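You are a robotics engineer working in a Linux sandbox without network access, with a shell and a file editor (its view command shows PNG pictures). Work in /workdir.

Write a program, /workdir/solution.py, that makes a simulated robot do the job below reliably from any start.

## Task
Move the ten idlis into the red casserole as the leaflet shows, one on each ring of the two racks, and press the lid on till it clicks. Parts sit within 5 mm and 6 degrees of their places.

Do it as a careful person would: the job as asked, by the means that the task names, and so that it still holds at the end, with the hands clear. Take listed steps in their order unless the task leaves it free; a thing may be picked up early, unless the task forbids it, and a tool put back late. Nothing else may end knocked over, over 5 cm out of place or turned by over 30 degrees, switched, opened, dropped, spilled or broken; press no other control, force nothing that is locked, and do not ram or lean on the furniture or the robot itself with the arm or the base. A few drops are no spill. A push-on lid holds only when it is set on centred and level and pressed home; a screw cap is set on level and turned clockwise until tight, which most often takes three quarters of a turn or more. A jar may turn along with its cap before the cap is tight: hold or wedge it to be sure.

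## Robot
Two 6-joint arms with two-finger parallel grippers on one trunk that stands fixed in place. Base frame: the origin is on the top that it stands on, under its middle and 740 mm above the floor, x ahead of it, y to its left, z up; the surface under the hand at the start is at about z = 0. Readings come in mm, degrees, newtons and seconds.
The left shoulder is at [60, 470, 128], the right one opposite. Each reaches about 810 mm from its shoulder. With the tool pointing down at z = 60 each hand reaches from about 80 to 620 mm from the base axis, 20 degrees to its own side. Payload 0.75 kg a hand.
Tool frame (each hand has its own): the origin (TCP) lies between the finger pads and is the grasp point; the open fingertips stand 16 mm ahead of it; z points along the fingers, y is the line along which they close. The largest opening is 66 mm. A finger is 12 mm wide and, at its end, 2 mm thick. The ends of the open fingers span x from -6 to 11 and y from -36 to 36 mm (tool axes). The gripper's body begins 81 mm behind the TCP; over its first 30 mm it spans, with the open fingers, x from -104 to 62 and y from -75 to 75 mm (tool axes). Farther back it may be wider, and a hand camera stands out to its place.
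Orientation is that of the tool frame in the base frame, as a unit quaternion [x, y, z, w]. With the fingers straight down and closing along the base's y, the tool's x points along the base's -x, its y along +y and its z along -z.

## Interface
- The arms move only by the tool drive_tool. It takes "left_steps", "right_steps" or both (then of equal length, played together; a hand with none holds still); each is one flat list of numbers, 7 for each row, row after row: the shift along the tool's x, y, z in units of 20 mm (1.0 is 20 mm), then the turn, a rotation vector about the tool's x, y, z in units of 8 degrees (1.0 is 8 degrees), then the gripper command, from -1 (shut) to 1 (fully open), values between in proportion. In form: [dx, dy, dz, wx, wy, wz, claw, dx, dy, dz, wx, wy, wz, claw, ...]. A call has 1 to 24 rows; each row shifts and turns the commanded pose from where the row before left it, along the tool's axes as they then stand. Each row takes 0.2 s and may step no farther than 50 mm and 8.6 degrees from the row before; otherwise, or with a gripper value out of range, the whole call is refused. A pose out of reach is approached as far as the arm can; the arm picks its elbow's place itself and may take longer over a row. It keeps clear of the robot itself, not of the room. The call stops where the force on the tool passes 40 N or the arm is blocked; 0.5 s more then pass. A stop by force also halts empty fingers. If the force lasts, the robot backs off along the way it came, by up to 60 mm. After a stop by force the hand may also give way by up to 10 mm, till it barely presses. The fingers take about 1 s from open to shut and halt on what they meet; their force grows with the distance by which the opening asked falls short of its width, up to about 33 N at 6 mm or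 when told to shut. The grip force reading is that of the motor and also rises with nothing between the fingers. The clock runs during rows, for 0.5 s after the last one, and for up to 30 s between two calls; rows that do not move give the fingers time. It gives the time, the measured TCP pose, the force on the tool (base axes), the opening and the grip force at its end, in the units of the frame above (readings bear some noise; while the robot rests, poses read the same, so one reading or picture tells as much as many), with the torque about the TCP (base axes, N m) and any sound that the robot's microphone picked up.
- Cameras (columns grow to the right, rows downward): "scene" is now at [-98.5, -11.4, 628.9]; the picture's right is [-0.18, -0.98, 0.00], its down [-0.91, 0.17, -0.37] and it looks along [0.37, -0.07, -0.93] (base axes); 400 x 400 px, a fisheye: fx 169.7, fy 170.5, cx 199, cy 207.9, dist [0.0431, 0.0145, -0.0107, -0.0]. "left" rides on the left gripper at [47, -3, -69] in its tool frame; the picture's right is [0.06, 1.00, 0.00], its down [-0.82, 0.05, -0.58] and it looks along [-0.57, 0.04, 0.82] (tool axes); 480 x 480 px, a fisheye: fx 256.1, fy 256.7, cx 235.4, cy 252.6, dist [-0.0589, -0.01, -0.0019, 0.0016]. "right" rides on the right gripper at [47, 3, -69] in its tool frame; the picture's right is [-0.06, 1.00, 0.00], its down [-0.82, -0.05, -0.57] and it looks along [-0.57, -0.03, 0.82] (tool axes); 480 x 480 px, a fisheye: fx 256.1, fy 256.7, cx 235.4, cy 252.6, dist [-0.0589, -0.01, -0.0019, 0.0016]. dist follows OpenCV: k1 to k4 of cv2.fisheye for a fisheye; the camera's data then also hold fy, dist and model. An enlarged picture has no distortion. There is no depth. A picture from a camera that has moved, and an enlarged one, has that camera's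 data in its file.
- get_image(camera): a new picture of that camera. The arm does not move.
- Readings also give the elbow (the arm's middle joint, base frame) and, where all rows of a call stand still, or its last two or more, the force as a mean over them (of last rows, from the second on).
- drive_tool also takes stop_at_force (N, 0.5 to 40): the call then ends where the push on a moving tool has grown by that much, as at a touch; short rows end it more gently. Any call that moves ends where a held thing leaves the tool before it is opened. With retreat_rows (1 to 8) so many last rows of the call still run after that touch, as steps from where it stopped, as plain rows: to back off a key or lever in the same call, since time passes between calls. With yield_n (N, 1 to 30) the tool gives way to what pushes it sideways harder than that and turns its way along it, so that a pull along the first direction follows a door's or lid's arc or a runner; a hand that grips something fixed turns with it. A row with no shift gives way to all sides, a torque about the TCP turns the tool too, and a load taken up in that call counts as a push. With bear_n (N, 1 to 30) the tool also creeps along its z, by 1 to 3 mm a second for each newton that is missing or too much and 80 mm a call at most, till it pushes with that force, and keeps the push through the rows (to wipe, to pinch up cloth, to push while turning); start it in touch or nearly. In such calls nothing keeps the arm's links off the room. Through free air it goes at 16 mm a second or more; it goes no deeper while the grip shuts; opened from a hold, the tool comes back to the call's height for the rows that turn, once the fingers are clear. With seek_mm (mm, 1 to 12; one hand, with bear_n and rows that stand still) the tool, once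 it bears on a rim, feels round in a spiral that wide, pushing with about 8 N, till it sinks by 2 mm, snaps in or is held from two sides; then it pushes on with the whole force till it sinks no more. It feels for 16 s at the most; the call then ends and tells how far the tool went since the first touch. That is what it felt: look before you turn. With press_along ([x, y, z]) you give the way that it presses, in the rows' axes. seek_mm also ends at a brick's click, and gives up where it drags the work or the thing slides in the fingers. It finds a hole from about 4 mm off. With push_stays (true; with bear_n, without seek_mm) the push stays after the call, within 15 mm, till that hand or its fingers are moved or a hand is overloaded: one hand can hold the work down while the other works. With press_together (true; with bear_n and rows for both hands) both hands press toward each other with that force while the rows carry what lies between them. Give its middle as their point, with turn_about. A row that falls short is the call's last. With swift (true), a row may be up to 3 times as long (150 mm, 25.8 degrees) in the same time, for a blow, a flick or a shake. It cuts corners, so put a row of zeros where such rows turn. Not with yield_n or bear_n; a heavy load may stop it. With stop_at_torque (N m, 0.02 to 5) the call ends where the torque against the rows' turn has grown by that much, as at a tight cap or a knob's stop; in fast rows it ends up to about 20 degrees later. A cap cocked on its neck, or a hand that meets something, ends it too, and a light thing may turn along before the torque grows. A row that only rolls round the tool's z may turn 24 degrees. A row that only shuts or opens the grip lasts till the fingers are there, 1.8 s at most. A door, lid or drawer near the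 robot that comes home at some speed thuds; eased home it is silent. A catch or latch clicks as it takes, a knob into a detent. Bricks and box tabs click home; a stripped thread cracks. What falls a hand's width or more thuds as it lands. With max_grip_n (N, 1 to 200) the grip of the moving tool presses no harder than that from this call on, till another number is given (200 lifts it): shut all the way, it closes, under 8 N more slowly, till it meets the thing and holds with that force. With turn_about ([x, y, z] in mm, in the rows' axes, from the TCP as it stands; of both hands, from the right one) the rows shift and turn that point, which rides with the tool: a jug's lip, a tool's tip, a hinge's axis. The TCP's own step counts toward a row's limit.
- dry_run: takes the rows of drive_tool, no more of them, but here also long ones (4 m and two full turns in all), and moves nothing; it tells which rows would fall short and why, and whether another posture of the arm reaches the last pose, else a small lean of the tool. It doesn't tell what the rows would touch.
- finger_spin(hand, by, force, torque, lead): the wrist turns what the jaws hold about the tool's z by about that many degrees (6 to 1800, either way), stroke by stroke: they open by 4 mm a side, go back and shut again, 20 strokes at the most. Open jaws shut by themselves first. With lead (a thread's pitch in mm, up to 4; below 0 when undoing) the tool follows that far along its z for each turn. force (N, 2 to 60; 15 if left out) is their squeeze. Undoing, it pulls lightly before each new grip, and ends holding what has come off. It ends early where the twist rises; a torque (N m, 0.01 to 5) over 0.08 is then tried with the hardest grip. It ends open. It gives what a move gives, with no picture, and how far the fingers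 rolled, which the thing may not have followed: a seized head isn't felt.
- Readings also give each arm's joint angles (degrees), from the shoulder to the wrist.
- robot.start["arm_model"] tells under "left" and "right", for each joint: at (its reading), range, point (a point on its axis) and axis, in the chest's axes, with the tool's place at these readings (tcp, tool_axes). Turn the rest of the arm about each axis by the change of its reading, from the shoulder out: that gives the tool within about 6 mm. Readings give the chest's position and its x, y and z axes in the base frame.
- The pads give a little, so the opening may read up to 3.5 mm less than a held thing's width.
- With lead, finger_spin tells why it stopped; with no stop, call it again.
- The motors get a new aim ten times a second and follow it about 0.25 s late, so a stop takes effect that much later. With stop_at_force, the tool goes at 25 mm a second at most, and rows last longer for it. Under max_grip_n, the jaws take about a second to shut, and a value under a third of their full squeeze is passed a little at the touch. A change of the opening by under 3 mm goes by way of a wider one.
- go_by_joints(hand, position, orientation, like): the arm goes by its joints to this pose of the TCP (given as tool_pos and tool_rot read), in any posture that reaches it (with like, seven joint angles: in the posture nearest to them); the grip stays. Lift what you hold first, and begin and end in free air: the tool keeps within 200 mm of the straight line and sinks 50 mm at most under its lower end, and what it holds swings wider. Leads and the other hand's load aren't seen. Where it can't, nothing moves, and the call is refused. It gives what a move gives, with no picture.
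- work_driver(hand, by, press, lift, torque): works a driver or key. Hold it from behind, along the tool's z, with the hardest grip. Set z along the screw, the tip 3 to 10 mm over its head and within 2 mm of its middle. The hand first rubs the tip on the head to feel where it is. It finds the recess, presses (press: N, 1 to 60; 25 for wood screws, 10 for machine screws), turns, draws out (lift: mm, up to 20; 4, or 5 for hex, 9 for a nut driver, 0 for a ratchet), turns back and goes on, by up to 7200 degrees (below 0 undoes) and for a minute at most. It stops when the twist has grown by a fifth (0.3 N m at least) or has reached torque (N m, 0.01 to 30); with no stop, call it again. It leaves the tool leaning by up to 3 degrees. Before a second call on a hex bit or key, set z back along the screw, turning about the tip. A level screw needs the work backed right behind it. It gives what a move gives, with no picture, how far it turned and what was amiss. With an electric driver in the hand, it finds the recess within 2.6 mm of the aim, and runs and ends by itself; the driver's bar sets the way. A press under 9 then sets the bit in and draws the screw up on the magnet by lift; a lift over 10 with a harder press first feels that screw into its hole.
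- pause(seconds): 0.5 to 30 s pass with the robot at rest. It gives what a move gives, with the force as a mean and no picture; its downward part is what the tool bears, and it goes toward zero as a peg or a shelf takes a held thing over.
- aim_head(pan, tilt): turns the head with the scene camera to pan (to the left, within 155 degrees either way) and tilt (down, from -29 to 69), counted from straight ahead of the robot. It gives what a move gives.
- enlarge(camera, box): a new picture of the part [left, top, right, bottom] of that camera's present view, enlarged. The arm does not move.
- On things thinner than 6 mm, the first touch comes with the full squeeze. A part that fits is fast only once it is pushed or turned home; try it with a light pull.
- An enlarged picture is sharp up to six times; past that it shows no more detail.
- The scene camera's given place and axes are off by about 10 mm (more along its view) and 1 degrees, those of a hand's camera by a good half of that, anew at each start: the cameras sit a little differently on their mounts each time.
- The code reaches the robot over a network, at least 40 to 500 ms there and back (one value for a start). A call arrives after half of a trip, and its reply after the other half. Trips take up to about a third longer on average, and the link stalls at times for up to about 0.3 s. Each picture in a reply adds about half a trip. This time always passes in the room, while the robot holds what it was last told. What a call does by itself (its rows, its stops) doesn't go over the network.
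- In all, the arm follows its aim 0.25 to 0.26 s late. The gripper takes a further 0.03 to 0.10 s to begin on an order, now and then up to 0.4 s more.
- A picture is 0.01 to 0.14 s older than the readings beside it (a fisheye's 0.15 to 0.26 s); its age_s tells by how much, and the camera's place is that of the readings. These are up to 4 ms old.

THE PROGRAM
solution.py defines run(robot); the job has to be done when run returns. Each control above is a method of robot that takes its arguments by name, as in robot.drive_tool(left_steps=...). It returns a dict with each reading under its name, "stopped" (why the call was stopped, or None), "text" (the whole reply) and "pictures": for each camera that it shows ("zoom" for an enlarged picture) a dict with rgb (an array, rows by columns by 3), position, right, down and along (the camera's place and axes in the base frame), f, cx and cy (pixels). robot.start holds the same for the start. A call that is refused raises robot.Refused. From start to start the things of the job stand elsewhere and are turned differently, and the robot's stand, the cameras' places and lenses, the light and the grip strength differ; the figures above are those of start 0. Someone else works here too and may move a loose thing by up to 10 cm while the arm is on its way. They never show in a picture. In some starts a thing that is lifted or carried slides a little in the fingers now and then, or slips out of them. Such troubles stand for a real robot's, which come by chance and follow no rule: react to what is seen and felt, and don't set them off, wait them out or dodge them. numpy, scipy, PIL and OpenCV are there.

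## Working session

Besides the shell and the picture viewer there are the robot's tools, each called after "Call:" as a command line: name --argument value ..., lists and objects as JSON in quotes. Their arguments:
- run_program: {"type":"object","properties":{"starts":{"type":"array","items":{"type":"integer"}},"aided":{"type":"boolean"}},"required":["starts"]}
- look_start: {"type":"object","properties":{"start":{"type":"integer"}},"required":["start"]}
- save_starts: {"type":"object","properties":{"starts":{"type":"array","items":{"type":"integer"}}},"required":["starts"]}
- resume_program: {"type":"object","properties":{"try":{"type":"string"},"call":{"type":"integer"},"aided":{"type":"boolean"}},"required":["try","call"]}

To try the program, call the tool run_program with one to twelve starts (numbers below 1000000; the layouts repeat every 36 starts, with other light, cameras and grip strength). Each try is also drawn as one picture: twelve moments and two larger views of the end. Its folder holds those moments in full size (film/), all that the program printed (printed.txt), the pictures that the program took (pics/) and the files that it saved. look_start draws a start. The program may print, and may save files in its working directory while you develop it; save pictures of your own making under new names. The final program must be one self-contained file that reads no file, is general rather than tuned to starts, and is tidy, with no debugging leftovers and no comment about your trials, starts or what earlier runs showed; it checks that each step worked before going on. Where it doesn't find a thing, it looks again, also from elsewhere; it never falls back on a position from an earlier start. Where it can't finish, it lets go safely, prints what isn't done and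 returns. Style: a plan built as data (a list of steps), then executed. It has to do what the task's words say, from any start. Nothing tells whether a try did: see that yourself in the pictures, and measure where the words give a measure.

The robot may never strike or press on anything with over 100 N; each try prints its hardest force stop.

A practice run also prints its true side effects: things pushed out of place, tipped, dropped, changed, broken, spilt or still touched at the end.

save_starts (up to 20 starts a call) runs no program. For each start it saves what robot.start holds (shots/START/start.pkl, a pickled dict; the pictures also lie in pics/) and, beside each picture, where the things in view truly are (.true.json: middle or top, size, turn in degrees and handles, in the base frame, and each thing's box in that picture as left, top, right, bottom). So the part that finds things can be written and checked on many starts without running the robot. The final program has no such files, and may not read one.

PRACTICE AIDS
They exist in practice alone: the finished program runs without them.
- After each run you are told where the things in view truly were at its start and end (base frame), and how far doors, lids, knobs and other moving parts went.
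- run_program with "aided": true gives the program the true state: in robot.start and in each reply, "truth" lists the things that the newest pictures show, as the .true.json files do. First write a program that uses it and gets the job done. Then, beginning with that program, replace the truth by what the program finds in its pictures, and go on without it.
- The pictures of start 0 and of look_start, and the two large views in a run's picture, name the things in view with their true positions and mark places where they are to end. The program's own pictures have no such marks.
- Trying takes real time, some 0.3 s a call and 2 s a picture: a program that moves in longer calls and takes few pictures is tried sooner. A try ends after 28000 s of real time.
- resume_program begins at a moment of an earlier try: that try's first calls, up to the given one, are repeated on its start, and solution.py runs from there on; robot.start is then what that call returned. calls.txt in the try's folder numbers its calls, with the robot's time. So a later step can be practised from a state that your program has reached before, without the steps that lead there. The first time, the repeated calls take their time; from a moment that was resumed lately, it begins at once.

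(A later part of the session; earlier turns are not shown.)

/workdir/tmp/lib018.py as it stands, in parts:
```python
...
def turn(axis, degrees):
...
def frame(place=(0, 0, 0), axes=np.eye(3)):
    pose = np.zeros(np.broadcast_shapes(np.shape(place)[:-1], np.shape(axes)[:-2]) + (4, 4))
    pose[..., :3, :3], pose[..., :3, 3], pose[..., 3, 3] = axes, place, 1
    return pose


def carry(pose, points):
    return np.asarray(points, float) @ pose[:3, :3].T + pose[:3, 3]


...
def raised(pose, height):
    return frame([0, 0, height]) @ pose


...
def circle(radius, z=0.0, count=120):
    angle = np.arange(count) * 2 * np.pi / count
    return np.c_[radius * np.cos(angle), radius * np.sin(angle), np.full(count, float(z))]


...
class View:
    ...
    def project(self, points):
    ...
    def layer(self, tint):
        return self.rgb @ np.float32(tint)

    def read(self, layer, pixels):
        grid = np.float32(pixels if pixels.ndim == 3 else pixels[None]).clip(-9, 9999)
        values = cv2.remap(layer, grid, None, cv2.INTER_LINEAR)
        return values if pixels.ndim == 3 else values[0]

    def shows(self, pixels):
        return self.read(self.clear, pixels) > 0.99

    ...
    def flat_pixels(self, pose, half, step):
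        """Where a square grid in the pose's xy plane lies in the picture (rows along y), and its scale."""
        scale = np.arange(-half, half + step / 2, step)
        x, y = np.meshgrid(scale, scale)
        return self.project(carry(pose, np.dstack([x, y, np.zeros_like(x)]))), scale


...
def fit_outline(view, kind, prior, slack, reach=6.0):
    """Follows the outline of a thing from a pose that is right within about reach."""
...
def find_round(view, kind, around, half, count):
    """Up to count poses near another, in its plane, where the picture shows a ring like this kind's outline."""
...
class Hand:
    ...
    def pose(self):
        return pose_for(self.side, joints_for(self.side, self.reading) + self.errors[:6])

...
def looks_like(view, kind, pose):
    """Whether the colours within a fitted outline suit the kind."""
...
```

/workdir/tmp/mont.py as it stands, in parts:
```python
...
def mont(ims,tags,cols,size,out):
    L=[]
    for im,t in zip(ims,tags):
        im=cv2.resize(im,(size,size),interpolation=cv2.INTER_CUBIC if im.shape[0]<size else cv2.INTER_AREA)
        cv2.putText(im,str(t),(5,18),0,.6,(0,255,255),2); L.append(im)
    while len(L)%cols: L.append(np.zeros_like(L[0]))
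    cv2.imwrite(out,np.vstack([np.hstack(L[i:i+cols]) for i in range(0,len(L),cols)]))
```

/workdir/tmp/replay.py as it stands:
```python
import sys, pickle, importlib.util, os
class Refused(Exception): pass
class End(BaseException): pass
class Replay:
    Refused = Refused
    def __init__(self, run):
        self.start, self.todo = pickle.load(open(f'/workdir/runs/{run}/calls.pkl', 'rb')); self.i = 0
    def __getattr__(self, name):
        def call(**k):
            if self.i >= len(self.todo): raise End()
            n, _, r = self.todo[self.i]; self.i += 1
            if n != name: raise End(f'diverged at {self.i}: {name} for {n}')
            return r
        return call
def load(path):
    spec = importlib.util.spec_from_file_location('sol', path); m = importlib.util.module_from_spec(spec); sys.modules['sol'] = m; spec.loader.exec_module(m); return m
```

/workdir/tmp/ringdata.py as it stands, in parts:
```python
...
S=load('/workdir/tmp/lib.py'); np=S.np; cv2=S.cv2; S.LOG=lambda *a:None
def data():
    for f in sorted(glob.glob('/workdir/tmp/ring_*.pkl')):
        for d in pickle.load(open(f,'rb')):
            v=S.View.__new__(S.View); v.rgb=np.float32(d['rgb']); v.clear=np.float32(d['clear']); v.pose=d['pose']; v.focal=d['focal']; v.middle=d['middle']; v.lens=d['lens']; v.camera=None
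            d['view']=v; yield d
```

```bash
cd /workdir && cat src/job.py
```

```text
# ---------------------------------------------------------------- the work

PAD = np.array([4.0, 0.0, 8.0])  # where a thing's grasp point lies in the tool frame
KNOB_TOP = np.array([0.0, 0.0, 54.0])
YAWS = np.arange(-170.0, 171.0, 10.0)


class Approach(NamedTuple):
    """How a hand may come at a thing: its leans (the best first), the height it looks from and the room it needs."""
    pitches: tuple
    hover: float = 60.0
    least_gap: float = 1.5


BY_KNOB = Approach((10, 5, 17, 24, 30))
STEEP = Approach((15, 20, 10))  # leaves an idli in the fingers as the casserole needs it
LEANING = Approach((15, 24, 6, 32, 39, 45))
CRAMPED = Approach((15, *range(-15, 56, 5)), 42.0, -2.0)

# For each kind: the height above its place at which it arrives, then the (height, tolerance) of each halt below that.
DESCENTS = {IDLI: (100, [(27, 1.5), (6, 1.0)]),
            SMALL_RACK: (125, [(86, 2.0), (48, 1.0), (28, 1.2), (8, 1.2)]),
            LARGE_RACK: (85, [(44, 1.0), (26, 1.2), (8, 1.2)]),
            LID: (65, [(15, 1.0)])}


def tool_at(point, axes, point_in_tool):
    return frame(point - axes @ point_in_tool, axes)


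class Job:
    def __init__(self, robot):
        self.robot, self.world = robot, World(robot)
        self.left, self.right = self.world.hands
        self.setbacks = []  # the places at which taking hold has failed

    # ---- getting about

    def park(self, hand):
        if apart(hand.pose, hand.rest) > 40 or hand.pose[2, 3] < hand.rest[2, 3] - 40:
            hand.move(*route(self.world, hand, hand.rest))
        if not hand.in_step:
            hand.start_afresh(hand.rest)

    def travel(self, hand, target):
        """Goes to a pose with the other hand out of the way, and makes sure of the casserole before coming down."""
        self.park(self.left if hand is self.right else self.right)
        waypoints = route(self.world, hand, target)
        hand.move(*waypoints)
        near = any(apart(target, pot.pose) < 320 for pot in self.world.every(CASSEROLE))
        if near and (hand.held or target[2, 3] < 150) and self.world.casserole_moved():
            raise Trouble("the casserole has been moved")
        if waypoints[-1][2, 3] > target[2, 3]:
            hand.move(target)

    def vantage(self, hand, pose, distance, turned=0.0, least_gap=15):
        """A tool pose from which the hand camera looks down on a place, or None."""
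        yaw, pitch = np.meshgrid(np.arange(-150.0, 151, 15), np.arange(0.0, 46, 9))
        poses = tool_at(pose[:3, 3], tool_axes(bearing(hand.side, pose[:3, 3]) + yaw, pitch), [15, 0, distance])
        return best_pose(self.world, hand, poses, abs(yaw - turned) / 60 + pitch / 20, least_gap=least_gap)

    def view_of(self, pose, distance):
        """A hand's view of a place, or None if neither hand gets there."""
        for hand in (self.right, self.left):
            vantage = self.vantage(hand, pose, distance)
            if vantage is not None:
                self.travel(hand, vantage)
                return hand.look()
        return None

    # ---- getting to know the table and the robot's own errors

    def overview(self):
        for hand in self.world.hands:
            self.park(hand)
        return self.world.head.look()

    def prepare(self):
        world = self.world
        for hand in world.hands:
            hand.errors = np.zeros_like(hand.errors)
            hand.start_afresh(hand.rest)
        world.head.errors, world.things = np.zeros_like(world.head.errors), []
        world.head.aim()
        world.survey(world.head.look())
        idlis = [thing for thing in world.every(IDLI) if self.vantage(self.left, thing.pose, 150, 0, 35) is not None]
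        spread = sorted(idlis, key=lambda thing: apart(thing.pose, self.left.rest))[:1]
        while len(spread) < min(4, len(idlis)):
            spread.append(max(idlis, key=lambda thing: min(apart(thing.pose, other.pose) for other in spread)))
        looks = [(self.left, thing, 150, turned) for thing, turned in zip(spread, (0, 60, 0, -60))]
        looks += [(self.left, thing, 110, -90) for thing in spread[:1]]
        looks += [(self.right, thing, distance, turned) for kind, distance, turned in (
            (LID, 200, 0), (LARGE_RACK, 150, 0), (SMALL_RACK, 130, -75), (SMALL_RACK, 170, 60), (CASSEROLE, 230, 0))
            for thing in world.every(kind)]
        views = []
        for hand, thing, distance, turned in looks:
            vantage = self.vantage(hand, thing.pose, distance, turned, 35)
            if vantage is not None:
                self.travel(hand, vantage)
                views.append(hand.look())
        world.calibrate(self.overview(), views)

    def inspect(self):
        view = self.view_of(self.find(CASSEROLE).pose, 195)
        if view is None:
            raise Trouble("the casserole is out of reach")
        self.world.look_into(view)

    def search(self):
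        """Looks over the table from one place after another, and yields before and after each look."""
        world = self.world
        yield
        world.survey(self.overview())
        yield
        for hand in world.hands:
            aside = self.vantage(hand, frame([260, 0.3 * SHOULDER[hand.side][1], 0]), 230)
            if aside is not None:
                self.travel(hand, aside)
                world.survey(world.head.look())
                yield
        places = [frame(pot.pose[:3, 3] + 170 * turn("z", way)[:, 0])
                  for pot in world.every(CASSEROLE) for way in (0, -55, 55, -110, 110, 180)]
        places += [frame([x, y, 0]) for y in np.linspace(world.high[1], world.low[1], 7)
                   for x in np.linspace(world.low[0], world.high[0], 3)]
        for place in places:
            view = self.view_of(place, 190)
            for kind, total in COUNTS.items():
                if view and (kind is IDLI or len(world.every(kind)) < total):
                    world.take_in(view, kind, place, 180)
            yield

    def find(self, kind):
        for _ in self.search():
            if self.world.every(kind):
                break
        return self.world.the(kind)

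    # ---- taking hold

    def setbacks_at(self, thing):
        return sum(apart(thing.pose, place) < 25 for place in self.setbacks)

    def choose_grasp(self, hand, thing, approach, like=None):
        """The best tool pose for taking a thing, or None. After a setback there, another turn is preferred."""
        yaw, pitch, lift = np.meshgrid(YAWS, approach.pitches, (0, 2.5, 5) if thing.kind is IDLI else (0,))
        axes = tool_axes(bearing(hand.side, thing.pose[:3, 3]) + yaw, pitch)
        if tilt_of(thing.pose) > 4:
            axes = thing.pose[:3, :3] @ turn("z", -heading_of(thing.pose)) @ axes
        poses = tool_at(carry(thing.pose, thing.kind.grasp_point) + lift[..., None] * [0, 0, 1], axes, PAD)
        turned = (0, 70, -70)[self.setbacks_at(thing) % 3]
        costs = abs(yaw - turned) / 200 + abs(pitch - approach.pitches[0]) / 20 + lift / 4
        if like is not None:
            costs = costs + 1.5 * (abs(axes - like[:3, :3]).max(axis=(-1, -2)) > 0.06)
        return best_pose(self.world, hand, poses, costs, np.linspace(0, approach.hover, 4), thing, approach.least_gap)

    def reach_for(self, hand, thing, approach):
        """Brings the open hand just above a thing, following it if it is moved, and gives the pose for the grasp."""
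        grasp = self.choose_grasp(hand, thing, approach)
        for _ in range(4):
            if grasp is None:
                raise Trouble(f"the {hand.side} hand has no room to take the {thing.name}")
            self.travel(hand, raised(grasp, approach.hover))
            self.world.locate(hand.look(), thing)
            aimed, grasp = grasp, self.choose_grasp(hand, thing, approach, like=grasp)
            if grasp is not None and (abs(change_between(aimed, grasp)) < [12, 12, 12, 4, 4, 4]).all():
                hand.settle(raised(grasp, 26), 2.5)
                pose = follow(hand.look(), thing.kind, thing.pose, SEATED * [1, 1, 0.5, 1, 1, 1])
                if pose is not None and apart(pose, thing.pose) < 4:
                    shift = frame((pose - thing.pose)[:3, 3])
                    thing.pose = shift @ thing.pose
                    return shift @ grasp
        raise Trouble(f"the {thing.name} does not stay where it is seen")

    def pick(self, hand, thing, approach):
        try:
            hand.lower(self.reach_for(hand, thing, approach), [(7, 1.5)])
            hand.set_opening(0, max_grip_n=thing.kind.grip_force)
            LOG("grasp", thing.name, hand.side, hand.width, tilt_of(hand.pose))
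            if not hand.grips(thing.kind):
                hand.set_opening(FULL_OPENING)
                raise Trouble(f"the {hand.side} hand does not get hold of the {thing.name}")
        except Trouble:
            self.setbacks.append(thing.pose)
            raise
        self.world.things.remove(thing)
        hand.held, hand.hold = thing, np.linalg.inv(hand.pose) @ thing.pose
        hand.move(raised(hand.pose, 35), step=12)
        self.check_hold(hand)

    def check_hold(self, hand):
        """Measures how the thing lies in the fingers; gives the view that it used."""
        view, kind = hand.look(), hand.held.kind
        if not hand.grips(kind):
            raise Trouble(f"the {kind.name} has slipped out of the {hand.side} hand")
        slack = np.array([5, 5, 5, 5, 5, 5] if kind in RACKS else [5, 5, 5, 2, 2, 2])
        pose = follow(view, kind, view.tool @ hand.hold, slack)
        if pose is not None:
            hand.hold = np.linalg.inv(view.tool) @ pose
        LOG("hold", hand.width, carry(hand.hold, kind.grasp_point), OFF(self.robot, kind, view.tool @ hand.hold))
        return view

    # ---- setting down

    def choose_release(self, hand, place, hover):
        """The best tool pose that sets the held thing upright on a place, or None."""
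        kind, lean = hand.held.kind, np.degrees(np.arcsin(-hand.hold[0, 2]))
        if kind is IDLI:
            yaw, tipped = np.meshgrid(np.arange(0.0, 360, 6), (-20, -10, -5, 0, 5, 10))
            axes = tool_axes(yaw, lean + tipped)
        else:
            axes, tipped = turn("z", np.arange(0.0, 360, 72 if kind in RACKS else 6)) @ hand.hold[:3, :3].T, 0
        headings = np.degrees(np.arctan2(-axes[..., 0, 1], axes[..., 1, 1]))
        costs = abs(wrap(headings - bearing(hand.side, place[:3, 3]))) / 200 + abs(tipped) / 5
        poses = tool_at(carry(place, kind.grasp_point), axes, carry(hand.hold, kind.grasp_point))
        return best_pose(self.world, hand, poses, costs, (0, 20, 40, hover))

    def let_go(self, hand, height):
        """Opens the fingers and draws them straight up; gives the thing that they held."""
        thing, release = hand.held, hand.pose
        thing.pose, hand.held = release @ hand.hold, None
        self.world.things.append(thing)
        hand.set_opening(FULL_OPENING)
        LOG("   opened", (hand.pose - release)[:3, 3])
        hand.move(raised(release, 24), raised(release, height), step=15)
        return thing

    def free_spots(self, hand):
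        """Clear places on the table for the held thing that the right hand reaches too, the best first."""
        (near, right), (far, left) = self.world.low, self.world.high
        x, y = np.mgrid[near:far:15, right:left:15].reshape(2, -1)
        spots = frame(np.c_[x, y, np.zeros_like(x)])
        room = gaps(self.world, spots, np.array([[0, 0, 1.0]]))[:, 1:].min(axis=1) - hand.held.kind.radius
        reach = np.max([np.hypot(x - SHOULDER[side][0], y - SHOULDER[side][1]) for side in (hand.side, "right")], axis=0)
        merit = np.where((room > 8) & (reach < 620), np.minimum(room, 65) - abs(reach - 380) / 10, -np.inf)
        while np.isfinite(merit.max()):
            best = merit.argmax()
            yield spots[best]
            merit[np.hypot(x - x[best], y - y[best]) < 40] = -np.inf

    def set_aside(self, hand):
        """Puts the held thing down on the table."""
        for spot in self.free_spots(hand):
            release = self.choose_release(hand, raised(spot, 2.5), 40)
            if release is not None and self.choose_grasp(self.right, Thing(hand.held.kind, spot), STEEP) is not None:
                self.travel(hand, raised(release, 40))
                hand.lower(release, [(10, 3.0)])
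                thing = self.let_go(hand, 50)
                thing.pose = level(thing.pose, 0)
                return
        raise Trouble(f"there is no room on the table for the {hand.held.name}")

    def carry_to(self, hand, place):
        """Brings the held thing above a place in the casserole; gives the view from there."""
        hover, _ = DESCENTS[hand.held.kind]
        release = self.choose_release(hand, place, hover)
        if release is None:
            raise Trouble(f"the {hand.side} hand has no room to put the {hand.held.name} in")
        self.travel(hand, raised(release, hover))
        return self.check_hold(hand)

    def put_in(self, hand, place):
        """Lowers the held thing from above onto a place in the casserole and leaves it there."""
        kind, axes = hand.held.kind, hand.pose[:3, :3]
        if kind is not IDLI:
            yaw = heading_of(hand.pose @ hand.hold)
            axes = turn("z", yaw - (wrap(yaw, 72) if kind in RACKS else 0)) @ hand.hold[:3, :3].T
        hover, stages = DESCENTS[kind]
        hand.lower(tool_at(carry(raised(place, 1.5), kind.grasp_point), axes, carry(hand.hold, kind.grasp_point)), stages)
        return self.let_go(hand, hover)

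    # ---- the plan's steps

    def seat(self, kind):
        """Sets a rack or the lid into its place in the casserole."""
        world, hand = self.world, self.right
        if world.inside(self.find(kind)):
            self.pick(hand, world.the(kind), BY_KNOB)
            self.set_aside(hand)
        self.inspect()
        if not all(world.bears(rack.kind, len(RINGS)) for rack in world.racks_inside()):
            raise Trouble("an idli is not on its ring")
        self.pick(hand, self.find(kind), BY_KNOB)
        self.carry_to(hand, world.seat(kind))
        thing = self.put_in(hand, world.seat(kind))
        world.locate(hand.look(), thing)
        LOG("SEATED", kind.name, change_between(world.seat(kind), thing.pose), world.is_seated(kind))

    def empty_rings(self, rack, leave_out=None):
        others = [idli for idli in self.world.load_of(rack) if idli is not leave_out]
        rings = {number: frame(ring) for number, ring in enumerate(carry(rack.pose, RINGS))}
        return {number: ring for number, ring in rings.items() if all(apart(ring, idli.pose) > 55 for idli in others)}

    def next_idli(self, rack):
        """The idli to be put in next, with the hand and the approach that can take it."""
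        world = self.world
        for _ in self.search():
            strays = [idli for idli in world.load_of(rack) if world.off_ring(idli, rack) >= ON_RING]
            idlis = strays or [idli for idli in world.outside(IDLI) if self.setbacks_at(idli) < 4]
            idlis.sort(key=lambda idli: (self.setbacks_at(idli), apart(idli.pose, frame([150, -50, 0]))))
            for ways in ([(self.right, STEEP), (self.left, LEANING), (self.right, LEANING)],
                         [(self.left, CRAMPED), (self.right, CRAMPED)]):
                for idli, (hand, approach) in itertools.product(idlis, ways):
                    if self.choose_grasp(hand, idli, approach) is not None:
                        return idli, hand, approach
        raise Trouble("no idli is to be seen within reach")

    def lay_idli(self, kind, _count):
        """Puts one more idli on a ring of this rack."""
        world, hand, rack = self.world, self.right, self.world.the(kind)
        idli, bringer, approach = self.next_idli(rack)
        if approach is not STEEP:
            self.pick(bringer, idli, approach)
            self.set_aside(bringer)
        self.pick(hand, idli, STEEP)
        rings = self.empty_rings(rack)
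        order = sorted(rings, key=lambda number: apart(rings[number], hand.pose))
        order = [number for number in order if self.choose_release(hand, rings[number], DESCENTS[IDLI][0]) is not None]
        if not order:
            raise Trouble(f"no ring of the {rack.name} is free and within reach")
        fit = fit_rack(self.carry_to(hand, rings[order[0]]), rack.pose, SEATED)
        LOG("ring", order[0], round(fit.shown * fit.matched * 150), bare_rings(fit), change_between(rack.pose, fit.pose))
        if order[0] not in bare_rings(fit):
            raise Trouble(f"the ring of the {rack.name} is not to be seen where it was")
        world.relocate(rack, fit.pose)
        ring = frame(carry(rack.pose, RINGS[order[0]]))
        self.put_in(hand, ring)
        view = hand.look()
        pose = follow(view, rack.kind, rack.pose, SEATED)
        if pose is not None:
            world.relocate(rack, pose)
        pose = follow(view, IDLI, level(idli.pose, ring[2, 3]), SEATED * [1, 1, 0.3, 1, 1, 1])
        if pose is None:
            raise Trouble("the idli is not to be seen where it was put")
        idli.pose = pose
        LOG("LAID", world.off_ring(idli, rack), OFF(self.robot, IDLI, pose), OFF(self.robot, rack.kind, rack.pose))

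    def press_lid(self):
        """Presses on the lid's knob with the shut fingertips."""
        world, hand, lid = self.world, self.right, self.world.the(LID)
        yaw, pitch = np.meshgrid(YAWS, (0, 7, 14, 21))
        poses = tool_at(carry(lid.pose, KNOB_TOP), tool_axes(heading_of(hand.pose) + yaw, pitch), FINGERTIPS[:3, 3])
        top = best_pose(world, hand, poses, abs(yaw) / 100 + pitch / 20, (0, 60), leave_out=lid)
        if top is None:
            raise Trouble("the lid's knob is out of reach")
        self.travel(hand, raised(top, 50))
        world.locate(hand.look(), lid)
        if not world.is_seated(LID):
            raise Trouble("the lid is not centred on the casserole")
        hand.set_opening(0)
        hand.lower(tool_at(carry(lid.pose, KNOB_TOP + [0, 0, 3]), top[:3, :3], FINGERTIPS[:3, 3]), [(10, 1.5)])
        for force in (26, 30):
            if not world.has_clicked():
                hand.press(force)
        hand.move(raised(hand.pose, 60))
        hand.start_afresh(hand.reading)
        hand.set_opening(FULL_OPENING)
        if not world.has_clicked():
            self.pick(hand, lid, BY_KNOB)
            self.set_aside(hand)
            raise Trouble("the lid did not click")

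    # ---- after a mishap, and at the end

    def clear_hands(self):
        """Brings both hands to rest, open; what they still hold goes onto the table."""
        world, reply = self.world, self.robot.pause(seconds=1.5)
        for hand in world.hands:
            hand.note(reply)
            if hand.held and not hand.grips(hand.held.kind):
                hand.held = None
        for hand in world.hands:
            self.park(hand)
            if not hand.held and hand.opening < FULL_OPENING:
                hand.set_opening(FULL_OPENING)
        for hand in world.hands:
            if hand.held:
                world.survey(world.head.look())
                self.set_aside(hand)
                self.park(hand)

    def recover(self):
        self.clear_hands()
        if self.world.calibrated:
            self.world.survey(self.overview())
            self.inspect()


# ---------------------------------------------------------------- the plan

class Step(NamedTuple):
    title: str
    action: Callable   # a method of Job
    goal: Callable     # a method of World that tells whether the step is done
    details: tuple = ()


def tier(kind, where):
    return [Step(f"set the {kind.name} {where}", Job.seat, World.is_seated, (kind,)),
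            *[Step(f"lay idli {count} of 5 on the {kind.name}", Job.lay_idli, World.bears, (kind, count))
              for count in range(1, 6)]]


PLAN = [
    Step("find the things and calibrate the arms", Job.prepare, World.is_calibrated),
    *tier(SMALL_RACK, "on the casserole's floor"),
    *tier(LARGE_RACK, "on the casserole's ledge"),
    Step("set the lid on", Job.seat, World.is_seated, (LID,)),
    Step("press the lid till it clicks", Job.press_lid, World.has_clicked),
]
ATTEMPTS = 8


def undone(world):
    return [step for step in PLAN if not step.goal(world, *step.details)]


def run(robot):
    """Always works on the first step whose goal is not met, so that whatever has come undone is done again."""
    job, attempts, upset = Job(robot), Counter(), False
    LOG(START(job))
    while undone(job.world) and attempts[undone(job.world)[0]] < ATTEMPTS:
        step = undone(job.world)[0]
        attempts[step] += 1
        try:
            if upset:
                job.recover()
            else:
                LOG("STEP", step.title, NOW(robot))
                step.action(job, *step.details)
            upset = False
        except (Trouble, robot.Refused) as trouble:
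            print(f"While trying to {step.title}: {trouble}")
            LOG("TROUBLE", trouble)
            upset = True
    for _ in range(3):
        try:
            job.clear_hands()
            break
        except (Trouble, robot.Refused) as trouble:
            print(f"While clearing the hands: {trouble}")
    for step in undone(job.world):
        print(f"Not done: {step.title}")
```

```bash
cd /workdir && cat tmp/dbg.py tmp/main.py; echo ------; cat tmp/t13.py; echo -----; cat tmp/ringdata.py; echo ----; cat tmp/t15.py; echo ----; cat tmp/t16.py; cat tmp/mont.py; cat tmp/pics.py
```

```text
import pickle, time
np.set_printoptions(suppress=True, linewidth=200, precision=1)
_lines = []; LAGS = []; WALL = []; NOTES = []; _spy = []
def LOG(*a):
    _lines.append((f'{len(_spy[0].calls):3d} ' if _spy else '') + ' '.join(f'{x:.2f}' if isinstance(x, float) else str(x) for x in a)); open('log.txt', 'w').write('\n'.join(_lines) + '\n')
_HALF = {'idli': 12, 'small rack': 15.5, 'large rack': 15.5, 'lid': 27, 'casserole': 45, 'steamer plate': 17}
def truths(robot):
    t = getattr(robot, 'truth', None) or []
    if isinstance(t, dict): t = [x for v in t.values() for x in v]
    return t
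def OFF(robot, kind, pose):
    c = carry(pose, [0, 0, _HALF[kind.name]])
    d = [c - np.array(t['centre']) for t in truths(robot) if kind.name in t['name']]
    return 'off ' + str(min(d, key=np.linalg.norm)) if d else ''
class Spy:
    def __init__(self, robot): self._r = robot; self.start = robot.start; self.Refused = robot.Refused; self.calls = []; self.truth = robot.start.get('truth'); _spy.append(self)
    def __getattr__(self, name):
        def call(**k):
            t0 = time.time(); r = getattr(self._r, name)(**k); self.calls.append((name, k, r)); WALL.append((name, t0, time.time()))
            if r.get('truth'): self.truth = r['truth']
            odd = [(x, r[x]) for x in r if not x.startswith(('left_', 'right_', 'chest', 'head', 'time', 'text', 'truth', 'pictures', 'stopped', 'taken')) and 'allow a turn' not in x and 'times;' not in x]
            if odd or r.get('stopped'): LOG('ODD', name, r.get('stopped'), odd)
            return r
        return call

def DUMP(robot):
    pickle.dump(LAGS, open('lags.pkl', 'wb')); pickle.dump((WALL, NOTES), open('wall.pkl', 'wb')); pickle.dump((robot.start, robot.calls), open('calls.pkl', 'wb'))
def NOW(robot): return f"t={[r['time'] for _, _, r in robot.calls if 'time' in r][-1]:.0f}" if robot.calls else ''
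def START(job): JOBS.append(job); return 'start'
JOBS = []
_run = run
def run(robot):
    robot = Spy(robot)
    try:
        _run(robot)
    except Exception:
        import traceback; print(traceback.format_exc()[-900:])
    print(NOW(robot), len(robot.calls), 'calls')
    DUMP(robot)
------
from replay import *
import copy
os.chdir('rp')
S=load('/workdir/tmp/'+sys.argv[1]); np=S.np
S.LOG=lambda *a:None
for run in sys.argv[2:]:
    rob=Replay(run); spy=S.Spy(rob); out=[]
    def rec(view,tag,prior):
        w=S.JOBS[-1].world; rack=w.racks_inside()[-1]; T=S.truths(spy)
        tr=[t for t in T if rack.name in t['name']]
        if not tr: return
        off=S.carry(rack.pose,[0,0,15.5])-tr[0]['centre']
        idl=[np.array(t['centre'])+off for t in T if 'idli' in t['name']]
        idl=[p for p in idl if np.hypot(*(p-rack.pose[:3,3])[:2])<100 and 0<p[2]-rack.pose[2,3]<40]
        out.append(dict(run=run,call=len(spy.calls),tag=tag,rgb=np.float16(view.rgb),clear=np.uint8(view.clear),pose=view.pose,focal=view.focal,middle=view.middle,lens=view.lens,rack=rack.pose.copy(),kind=rack.name,idlis=idl,prior=prior))
    f0=getattr(S,'_f0',S.follow); S._f0=f0
    def follow(view,kind,prior,slack):
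        if kind is S.IDLI and sys._getframe(1).f_code.co_name=='lay_idli': rec(view,'laid',prior)
        return f0(view,kind,prior,slack)
    S.follow=follow
    l0=getattr(S,'_l0',S.World.look_over_rack); S._l0=l0
    def lor(self,view,rack): rec(view,'tier',None); return l0(self,view,rack)
    S.World.look_over_rack=lor
    try: S.run(spy)
    except End as e: print('end',e)
    pickle.dump(out,open(f'/workdir/tmp/ring_{run}.pkl','wb')); print(run,len(out),len(spy.calls))
-----
from replay import *
import glob
S=load('/workdir/tmp/lib.py'); np=S.np; cv2=S.cv2; S.LOG=lambda *a:None
def data():
    for f in sorted(glob.glob('/workdir/tmp/ring_*.pkl')):
        for d in pickle.load(open(f,'rb')):
            v=S.View.__new__(S.View); v.rgb=np.float32(d['rgb']); v.clear=np.float32(d['clear']); v.pose=d['pose']; v.focal=d['focal']; v.middle=d['middle']; v.lens=d['lens']; v.camera=None
            d['view']=v; yield d
----
from ringdata import *
from scipy import ndimage
import time
def find_on_steel(view, around, half, c=0.04, inset=2.5, lam=1.0, R=26.8):
    radius, height = S.IDLI.profile[0]; radius=R
    step, plane = 0.5, S.level(around, around[2, 3] + height)
    pixels, scale = view.flat_pixels(plane, half + radius + 3, step)
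    grey = cv2.GaussianBlur(np.log(view.read(view.layer(S.BRIGHT), pixels) + 8), (0, 0), 0.5 / step)
    slope = np.dstack([cv2.Sobel(grey, cv2.CV_32F, *order) / 8 / step for order in ((1, 0), (0, 1))])
    slope *= cv2.erode(np.float32(view.shows(pixels)), np.ones((7, 7)))[..., None]
    slant = (plane[:3, 3] - view.eye) @ plane[:3, :3]
    score = 0
    ways = S.circle(1, count=48)[:, :2]
    for way in ways:
        edge = abs(slope @ np.float32(way)); edge /= edge + c
        reach = np.hypot(radius, height * way @ slant[:2] / slant[2])
        on, within = (cv2.warpAffine(edge, np.c_[np.eye(2), -r * way / step], edge.shape) for r in (reach, reach - inset))
        score = score + (on - within) / len(ways)
    rough = np.linalg.norm(slope, axis=2); rough /= rough + c
    disc = cv2.getStructuringElement(cv2.MORPH_ELLIPSE, (2 * int(22 / step) + 1,) * 2)
    rough = cv2.filter2D(rough, -1, np.float32(disc / disc.sum()))
    total = score - lam * rough
    total[np.hypot(*np.meshgrid(scale, scale)) > half] = -9
    row, column = np.nonzero(total == cv2.dilate(total, np.ones((61, 61))))
    return sorted([(total[r, k], score[r, k], rough[r, k], S.carry(plane, [scale[k], scale[r], 0])) for r, k in zip(row, column) if total[r,k]>-9], key=lambda x: -x[0])
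D=list(data())
for kw in (dict(),dict(c=0.02),dict(c=0.08),dict(inset=1.8),dict(inset=3.5),dict(R=26.3),dict(R=27.3),dict(lam=0.5)):
    T={'laid':[],'tier':[]};F=[];t0=time.time()
    for d in D:
        v=d['view']; around=S.raised(d['rack'],4.7)
        if d['tag']=='laid':
            p=min(d['idlis'],key=lambda p:np.hypot(*(p-d['prior'][:3,3])[:2])); f=find_on_steel(v,S.level(d['prior'],around[2,3]),12,**kw)[0]
            T['laid'].append([*f[:3],*(f[3]-p)[:2]])
        else:
            for f in find_on_steel(v,around,85,**kw):
                e=min([f[3]-p for p in d['idlis']],key=np.linalg.norm,default=np.ones(3)*99)
                (T['tier'] if np.hypot(*e[:2])<12 else F).append([*f[:3],*e[:2]])
    np.set_printoptions(precision=2)
    print(kw,f'{time.time()-t0:.0f}s',sum(len(d['idlis']) for d in D if d['tag']=='tier'))
    for k,x in T.items():
        x=np.array(x); e=np.hypot(x[:,3],x[:,4]); print('  ',k,len(x),'min',x[:,:3].min(0),'max rough',x[:,2].max().round(2),'err',np.percentile(e,[50,90,100]))
    F=np.array(F); print('   false',F[np.argsort(-F[:,0])[:2],:3].ravel(),F[F[:,1].argmax(),:3])
----
from ringdata import *
sys.path.insert(0,'/workdir/tmp'); from mont import mont
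ims=[];lab=[]
D=list(data())
for d in [d for d in D if d['tag']=='laid'][::3]+[d for d in D if d['tag']=='tier'][::5]:
    v=d['view']
    for p in ([min(d['idlis'],key=lambda p:np.hypot(*(p-d['prior'][:3,3])[:2]))] if d['tag']=='laid' else d['idlis'][:3]):
        px,_=v.flat_pixels(S.frame(p),36,0.36); im=v.read(v.rgb,px)
        g=cv2.GaussianBlur(np.log(im.mean(2)+8),(0,0),1.2)
        y,x=np.mgrid[:g.shape[0],:g.shape[1]]-100.; r=np.hypot(x,y)+1e-6
        s=(cv2.Sobel(g,cv2.CV_32F,1,0)*x+cv2.Sobel(g,cv2.CV_32F,0,1)*y)/r/8/0.36
        o=np.uint8((128+np.sign(s)*np.sqrt(abs(s))*300).clip(0,255)); o=cv2.cvtColor(o,cv2.COLOR_GRAY2BGR)
        for a in S.circle(27.1/0.36,0,24): cv2.circle(o,(int(round(100+a[0])),int(round(100+a[1]))),1,(0,0,255),-1)
        ims.append(o); lab.append(f"{d['run'][9:]}:{d['call']}{d['tag'][0]}")
mont(ims[:18],lab[:18],6,240,'/workdir/tmp/a.png')
import pickle,cv2,numpy as np,sys
def mont(ims,tags,cols,size,out):
    L=[]
    for im,t in zip(ims,tags):
        im=cv2.resize(im,(size,size),interpolation=cv2.INTER_CUBIC if im.shape[0]<size else cv2.INTER_AREA)
        cv2.putText(im,str(t),(5,18),0,.6,(0,255,255),2); L.append(im)
    while len(L)%cols: L.append(np.zeros_like(L[0]))
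    cv2.imwrite(out,np.vstack([np.hstack(L[i:i+cols]) for i in range(0,len(L),cols)]))
import sys,pickle; sys.path.insert(0,'/workdir/tmp')
from mont import *
run=sys.argv[1]; s,c=pickle.load(open(f'/workdir/runs/{run}/calls.pkl','rb'))
P=[(i,k,p) for i,(n,_,r) in enumerate(c,1) for k,p in (r.get('pictures') or {}).items()]
sel=sys.argv[2]
if ':' in sel:
    a,b=[int(x) if x else None for x in sel.split(':')]; P=P[a:b]
elif '-' in sel:
    a,b=[int(x) for x in sel.split('-')]; P=[p for p in P if a<=p[0]<=b]
else: P=[p for p in P if p[0] in [int(x) for x in sel.split(',')]]
cols=int(sys.argv[3]) if len(sys.argv)>3 else 4; size=int(sys.argv[4]) if len(sys.argv)>4 else 360
mont([np.ascontiguousarray(np.uint8(p['rgb'])[...,::-1]) for _,_,p in P],[f'{i} {k}' for i,k,_ in P],min(cols,len(P)),size,'/workdir/tmp/a.png')
```

```bash
cd /workdir/tmp && cat > t17.py <<'EOF'
from ringdata import *
sys.path.insert(0,'/workdir/tmp'); from mont import mont
ims=[];lab=[]
D=list(data()); print(len(D),[ (d['run'][9:],d['tag'],len(d['idlis'])) for d in D if d['tag']=='tier'])
for d in [d for d in D if d['tag']=='laid'][::4]+[d for d in D if d['tag']=='tier'][::6]:
    v=d['view']
    for p in ([min(d['idlis'],key=lambda p:np.hypot(*(p-d['prior'][:3,3])[:2]))] if d['tag']=='laid' else d['idlis'][:2]):
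        px,_=v.flat_pixels(S.frame(p),40,0.33); im=v.read(v.rgb,px)
        o=np.ascontiguousarray(np.uint8(im.clip(0,255))[...,::-1])
        ims.append(o); lab.append(f"{d['run'][9:]}:{d['call']}{d['tag'][0]}")
mont(ims[:15],lab[:15],5,260,'/workdir/tmp/a.png')
EOF
python t17.py
```

```text
43 [('0', 'tier', 5), ('0', 'tier', 5), ('0', 'tier', 5), ('0', 'tier', 5), ('0', 'tier', 5), ('0', 'tier', 5), ('0', 'tier', 2), ('20', 'tier', 5), ('20', 'tier', 4), ('20', 'tier', 4), ('20', 'tier', 4), ('4', 'tier', 5), ('4', 'tier', 5), ('4', 'tier', 5), ('4', 'tier', 5), ('4', 'tier', 5), ('4', 'tier', 5), ('4', 'tier', 5), ('4', 'tier', 2)]
```

View /workdir/tmp/a.png

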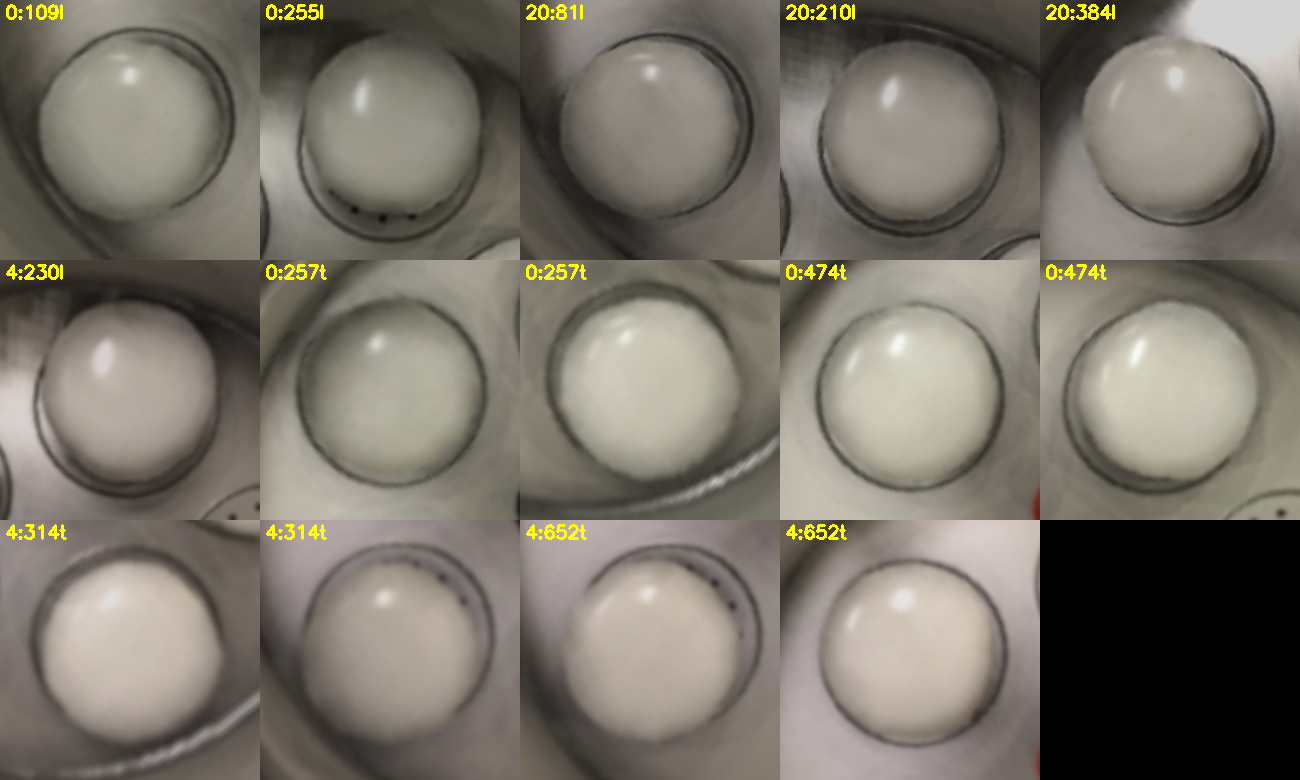

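```bash
cd /workdir/tmp && cat > t18.py <<'EOF'
from ringdata import *
sys.path.insert(0,'/workdir/tmp'); from mont import mont
ims=[];lab=[]
D=list(data())
for d in [d for d in D if d['tag']=='laid'][::4]+[d for d in D if d['tag']=='tier'][::6]:
    v=d['view']
    for p in ([min(d['idlis'],key=lambda p:np.hypot(*(p-d['prior'][:3,3])[:2]))] if d['tag']=='laid' else d['idlis'][:2]):
        px,_=v.flat_pixels(S.frame(p),40,0.33); im=v.read(v.rgb,px)
        im=cv2.GaussianBlur(im,(0,0),2.5)
        c=np.log(im[...,0]+im[...,1]+8)-np.log(2*im[...,2]+8); c-=np.median(c[90:150,90:150])
        o=cv2.cvtColor(np.uint8((190+c*1200).clip(0,255)),cv2.COLOR_GRAY2BGR)
        for a in S.circle(27.1/0.33,0,24): cv2.circle(o,(int(round(121+a[0])),int(round(121+a[1]))),1,(0,0,255),-1)
        ims.append(o); lab.append(f"{d['run'][9:]}:{d['call']}{d['tag'][0]}")
mont(ims[:15],lab[:15],5,260,'/workdir/tmp/a.png')
EOF
python t18.py
```

```text
(no output)
```

View /workdir/tmp/a.png

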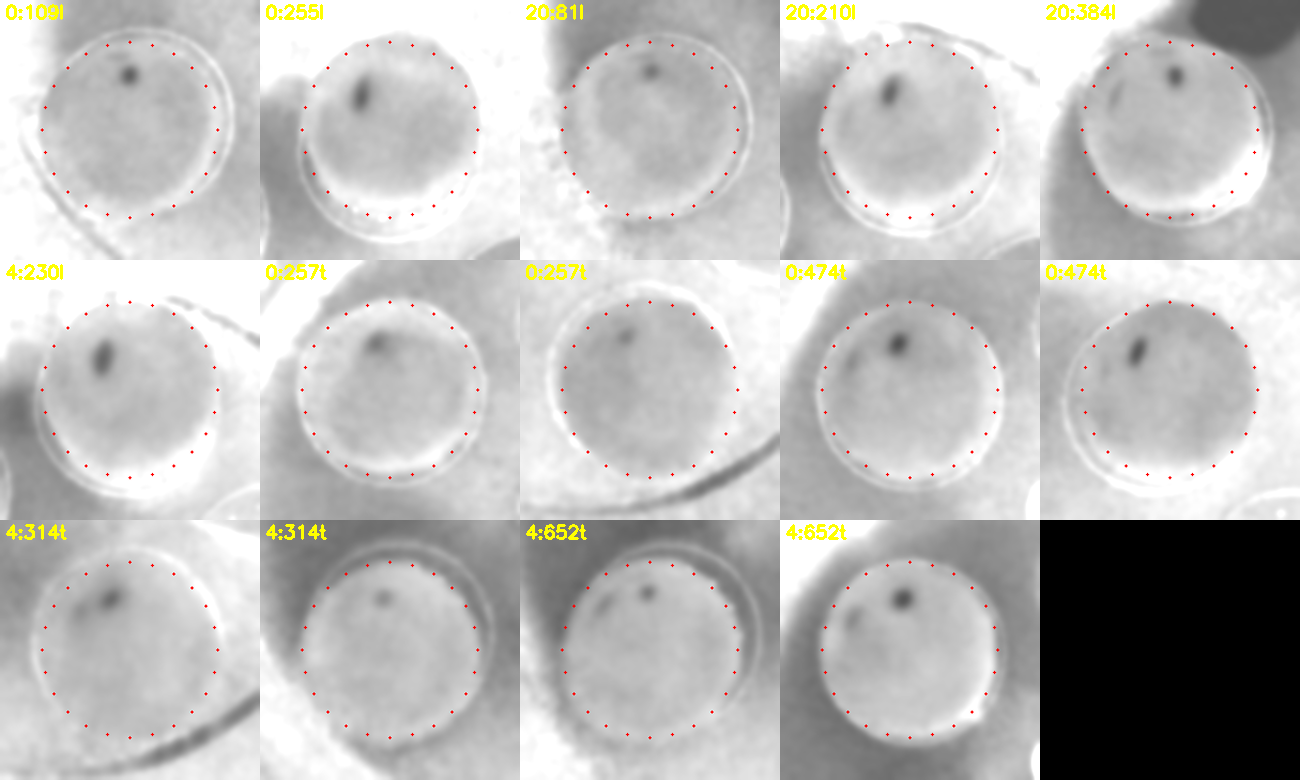

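```bash
cd /workdir/tmp && cat > t19.py <<'EOF'
from ringdata import *
from scipy import ndimage
import copy,time
D=list(data())
def wiped(view,rack,mode,w):
    v=copy.copy(view)
    scale=view.focal[0]/np.linalg.norm(rack[:3,3]-view.eye)
    mask=np.zeros(view.clear.shape,np.uint8)
    for ring in S.RINGS:
        px=view.project(S.carry(rack,ring+S.circle(30,0,60)))
        cv2.polylines(mask,[np.int32(px*16)],True,255,max(1,round(w*scale)),shift=4)
    if mode=='paint':
        v.rgb=np.float32(cv2.inpaint(np.uint8(view.rgb.clip(0,255)),mask,2,cv2.INPAINT_NS))
    elif mode in('close','closeall'):
        k=int(w*scale)|1
        c=cv2.morphologyEx(view.rgb,cv2.MORPH_CLOSE,cv2.getStructuringElement(cv2.MORPH_ELLIPSE,(k,k)))
        v.rgb=c if mode=='closeall' else np.where(mask[...,None]>0,c,view.rgb)
    elif mode=='hide':
        v.clear=view.clear*(mask==0)
    return v
fe0=S.find_edges
def first(th,rel):
    def find_edges(view, layer, pixels, across, reach):
        step = 0.25
        offsets = np.arange(-reach - 2, reach + 2 + step / 2, step)
        lines = pixels[:, None] + offsets[:, None] * across[:, None]
        fall = -ndimage.gaussian_filter1d(view.read(layer, lines), 0.7 / step, axis=1, order=1) / step
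        peak = (fall >= np.roll(fall, 1, 1)) & (fall > np.roll(fall, -1, 1)) & (abs(offsets) <= reach)
        fall = fall * peak * view.shows(lines)
        best = (fall >= np.minimum(np.maximum(th,rel*fall.max(1,keepdims=True)),fall.max(1,keepdims=True))).argmax(axis=1)
        return offsets[best], fall[np.arange(len(best)), best]
    return find_edges
rng=np.random.default_rng(0)
np.set_printoptions(precision=2)
for mode,w,fe in [('none',0,None),('paint',3,None),('paint',4,None),('close',3,None),('close',4,None),('closeall',3,None),('none',0,first(4,0.2)),('none',0,first(6,0.3)),('none',0,first(8,0.4))]:
    S.find_edges=fe or fe0; rng=np.random.default_rng(0)
    T={'laid':[],'tier':[]}
    for d in D:
        v=wiped(d['view'],d['rack'],mode,w); z=d['rack'][2,3]+4.7
        ps=[min(d['idlis'],key=lambda p:np.hypot(*(p-d['prior'][:3,3])[:2]))] if d['tag']=='laid' else d['idlis']
        for p in ps:
            for a in (0,120,240):
                prior=S.frame([*(p[:2]+3*S.turn('z',a)[:2,0]),z])
                f=S.fit_outline(v,S.IDLI,prior,np.array([8,8,.3,.3,.3,1]))
                T[d['tag']].append([f.matched,np.hypot(*(f.pose[:2,3]-p[:2]))])
    print(mode,w,fe is not None,*[f"| {k} matched {np.percentile(np.array(x)[:,0],[0,10,50])} err {np.percentile(np.array(x)[:,1],[50,90,98,100])}" for k,x in T.items()])
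EOF
python t19.py
```

```text
none 0 False | laid matched [0.44 0.61 0.75] err [0.83 1.24 1.4  1.41] | tier matched [0.24 0.55 0.87] err [1.17 2.4  3.5  4.67]
paint 3 False | laid matched [0.19 0.47 0.62] err [0.87 1.48 1.99 3.05] | tier matched [0.17 0.25 0.5 ] err [1.19 3.67 5.62 6.01]
paint 4 False | laid matched [0.18 0.4  0.57] err [0.99 2.07 2.71 2.72] | tier matched [0.17 0.24 0.47] err [1.26 3.79 5.62 6.01]
close 3 False | laid matched [0.22 0.5  0.72] err [0.86 1.41 1.96 2.44] | tier matched [0.28 0.47 0.78] err [1.07 2.56 3.77 4.87]
close 4 False | laid matched [0.17 0.49 0.71] err [0.85 1.46 1.92 2.07] | tier matched [0.17 0.38 0.74] err [1.04 2.4  4.57 4.88]
closeall 3 False | laid matched [0.24 0.49 0.67] err [0.93 1.51 3.55 4.79] | tier matched [0.21 0.47 0.78] err [1.06 2.37 3.7  4.84]
none 0 True | laid matched [0.25 0.36 0.75] err [0.99 4.25 5.33 5.46] | tier matched [0.24 0.39 0.83] err [1.33 3.52 5.58 8.59]
none 0 True | laid matched [0.35 0.42 0.75] err [0.94 2.73 3.89 3.9 ] | tier matched [0.29 0.47 0.85] err [1.26 3.27 4.03 4.7 ]
none 0 True | laid matched [0.43 0.58 0.75] err [0.82 1.24 1.39 1.39] | tier matched [0.31 0.51 0.85] err [1.19 2.82 3.54 3.96]
```

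```bash
cd /workdir/tmp && cat > t20.py <<'EOF'
from ringdata import *
D=list(data())
np.set_printoptions(precision=2)
T=[];F=[];miss=0;n=0
def rough(view,pose):
    px,sc=view.flat_pixels(pose@S.frame([0,0,16]),19,1.0)
    g=np.log(view.read(view.layer(S.BRIGHT),px)+8)
    dent=cv2.morphologyEx(g,cv2.MORPH_BLACKHAT,np.ones((5,5)))
    m=(np.hypot(*np.meshgrid(sc,sc))<19)&view.shows(px)
    return np.percentile(dent[m],98) if m.any() else 1
for d in D:
    v=d['view']; around=S.raised(d['rack'],4.7); hit=set()
    for g in S.find_round(v,S.IDLI,around,90,10):
        f=S.fit_outline(v,S.IDLI,g,np.array([15,15,.3,.3,.3,1]),reach=6.2)
        if f.shown<0.45: continue
        e=[np.hypot(*(f.pose[:2,3]-p[:2])) for p in d['idlis']]
        row=[f.shown,f.matched,rough(v,f.pose),min(e),d['tag']=='laid',S.looks_like(v,S.IDLI,f.pose)]
        if min(e)<8: T.append(row); hit.add(int(np.argmin(e)))
        else: F.append(row+[np.hypot(*(S.carry(d['rack'],S.RINGS)-f.pose[:3,3])[:,:2].T).min()])
    if d['tag']=='tier': miss+=len(d['idlis'])-len(hit); n+=len(d['idlis'])
T=np.array(T);F=np.array(F); print(len(T),len(F),'missed',miss,'of',n)
for k in (0,1):
    t=T[T[:,4]==k]; print('laid' if k else 'tier',len(t)); print(np.percentile(t,[0,3,10,50,90,97,100],axis=0))
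print(F[np.argsort(-F[:,1])[:14]]); G=F[F[:,2]<0.08]; print(G[np.argsort(-G[:,1])[:10]])
print(T[np.argsort(-T[:,3])[:12]])
EOF
python t20.py
```

```text
134 258 missed 0 of 86
tier 86
[[1.   0.44 0.01 0.03 0.   1.  ]
 [1.   0.53 0.01 0.05 0.   1.  ]
 [1.   0.6  0.01 0.24 0.   1.  ]
 [1.   0.87 0.02 1.14 0.   1.  ]
 [1.   0.99 0.03 2.47 0.   1.  ]
 [1.   1.   0.03 3.37 0.   1.  ]
 [1.   1.   0.04 3.53 0.   1.  ]]
laid 48
[[0.47 0.44 0.01 0.04 1.   1.  ]
 [0.64 0.54 0.01 0.28 1.   1.  ]
 [1.   0.64 0.01 0.43 1.   1.  ]
 [1.   0.77 0.02 0.8  1.   1.  ]
 [1.   0.93 0.02 1.27 1.   1.  ]
 [1.   0.94 0.03 1.39 1.   1.  ]
 [1.   0.97 0.03 1.42 1.   1.  ]]
[[ 1.    1.    0.81 72.54  1.    1.    4.49]
 [ 1.    1.    0.78 71.65  1.    1.    4.19]
 [ 1.    1.    0.83 71.8   1.    1.    4.73]
 [ 1.    1.    0.74 72.61  1.    1.    4.37]
 [ 1.    1.    0.63 71.84  0.    1.    3.32]
 [ 1.    1.    0.6  71.35  1.    1.    4.9 ]
 [ 1.    1.    0.61 71.28  1.    1.    4.39]
 [ 1.    1.    0.52 73.83  1.    1.    4.18]
 [ 1.    1.    0.81 71.99  0.    1.    3.81]
 [ 1.    1.    0.67 72.63  1.    1.    4.38]
 [ 1.    1.    1.1  69.17  1.    1.    4.97]
 [ 1.    1.    0.97 72.68  1.    1.    3.73]
 [ 1.    1.    1.   70.69  1.    1.    4.34]
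 [ 1.    1.    1.13 68.97  1.    1.    4.69]]
[]
[[1.   0.93 0.02 3.53 0.   1.  ]
 [1.   0.78 0.02 3.51 0.   1.  ]
 [1.   0.92 0.02 3.43 0.   1.  ]
 [1.   0.83 0.03 3.33 0.   1.  ]
 [1.   0.94 0.02 3.31 0.   1.  ]
 [1.   0.68 0.04 2.63 0.   1.  ]
 [1.   0.67 0.04 2.61 0.   1.  ]
 [1.   0.68 0.03 2.53 0.   1.  ]
 [1.   0.75 0.03 2.51 0.   1.  ]
 [1.   0.69 0.03 2.43 0.   1.  ]
 [1.   0.71 0.03 2.4  0.   1.  ]
 [1.   0.69 0.03 2.39 0.   1.  ]]
```

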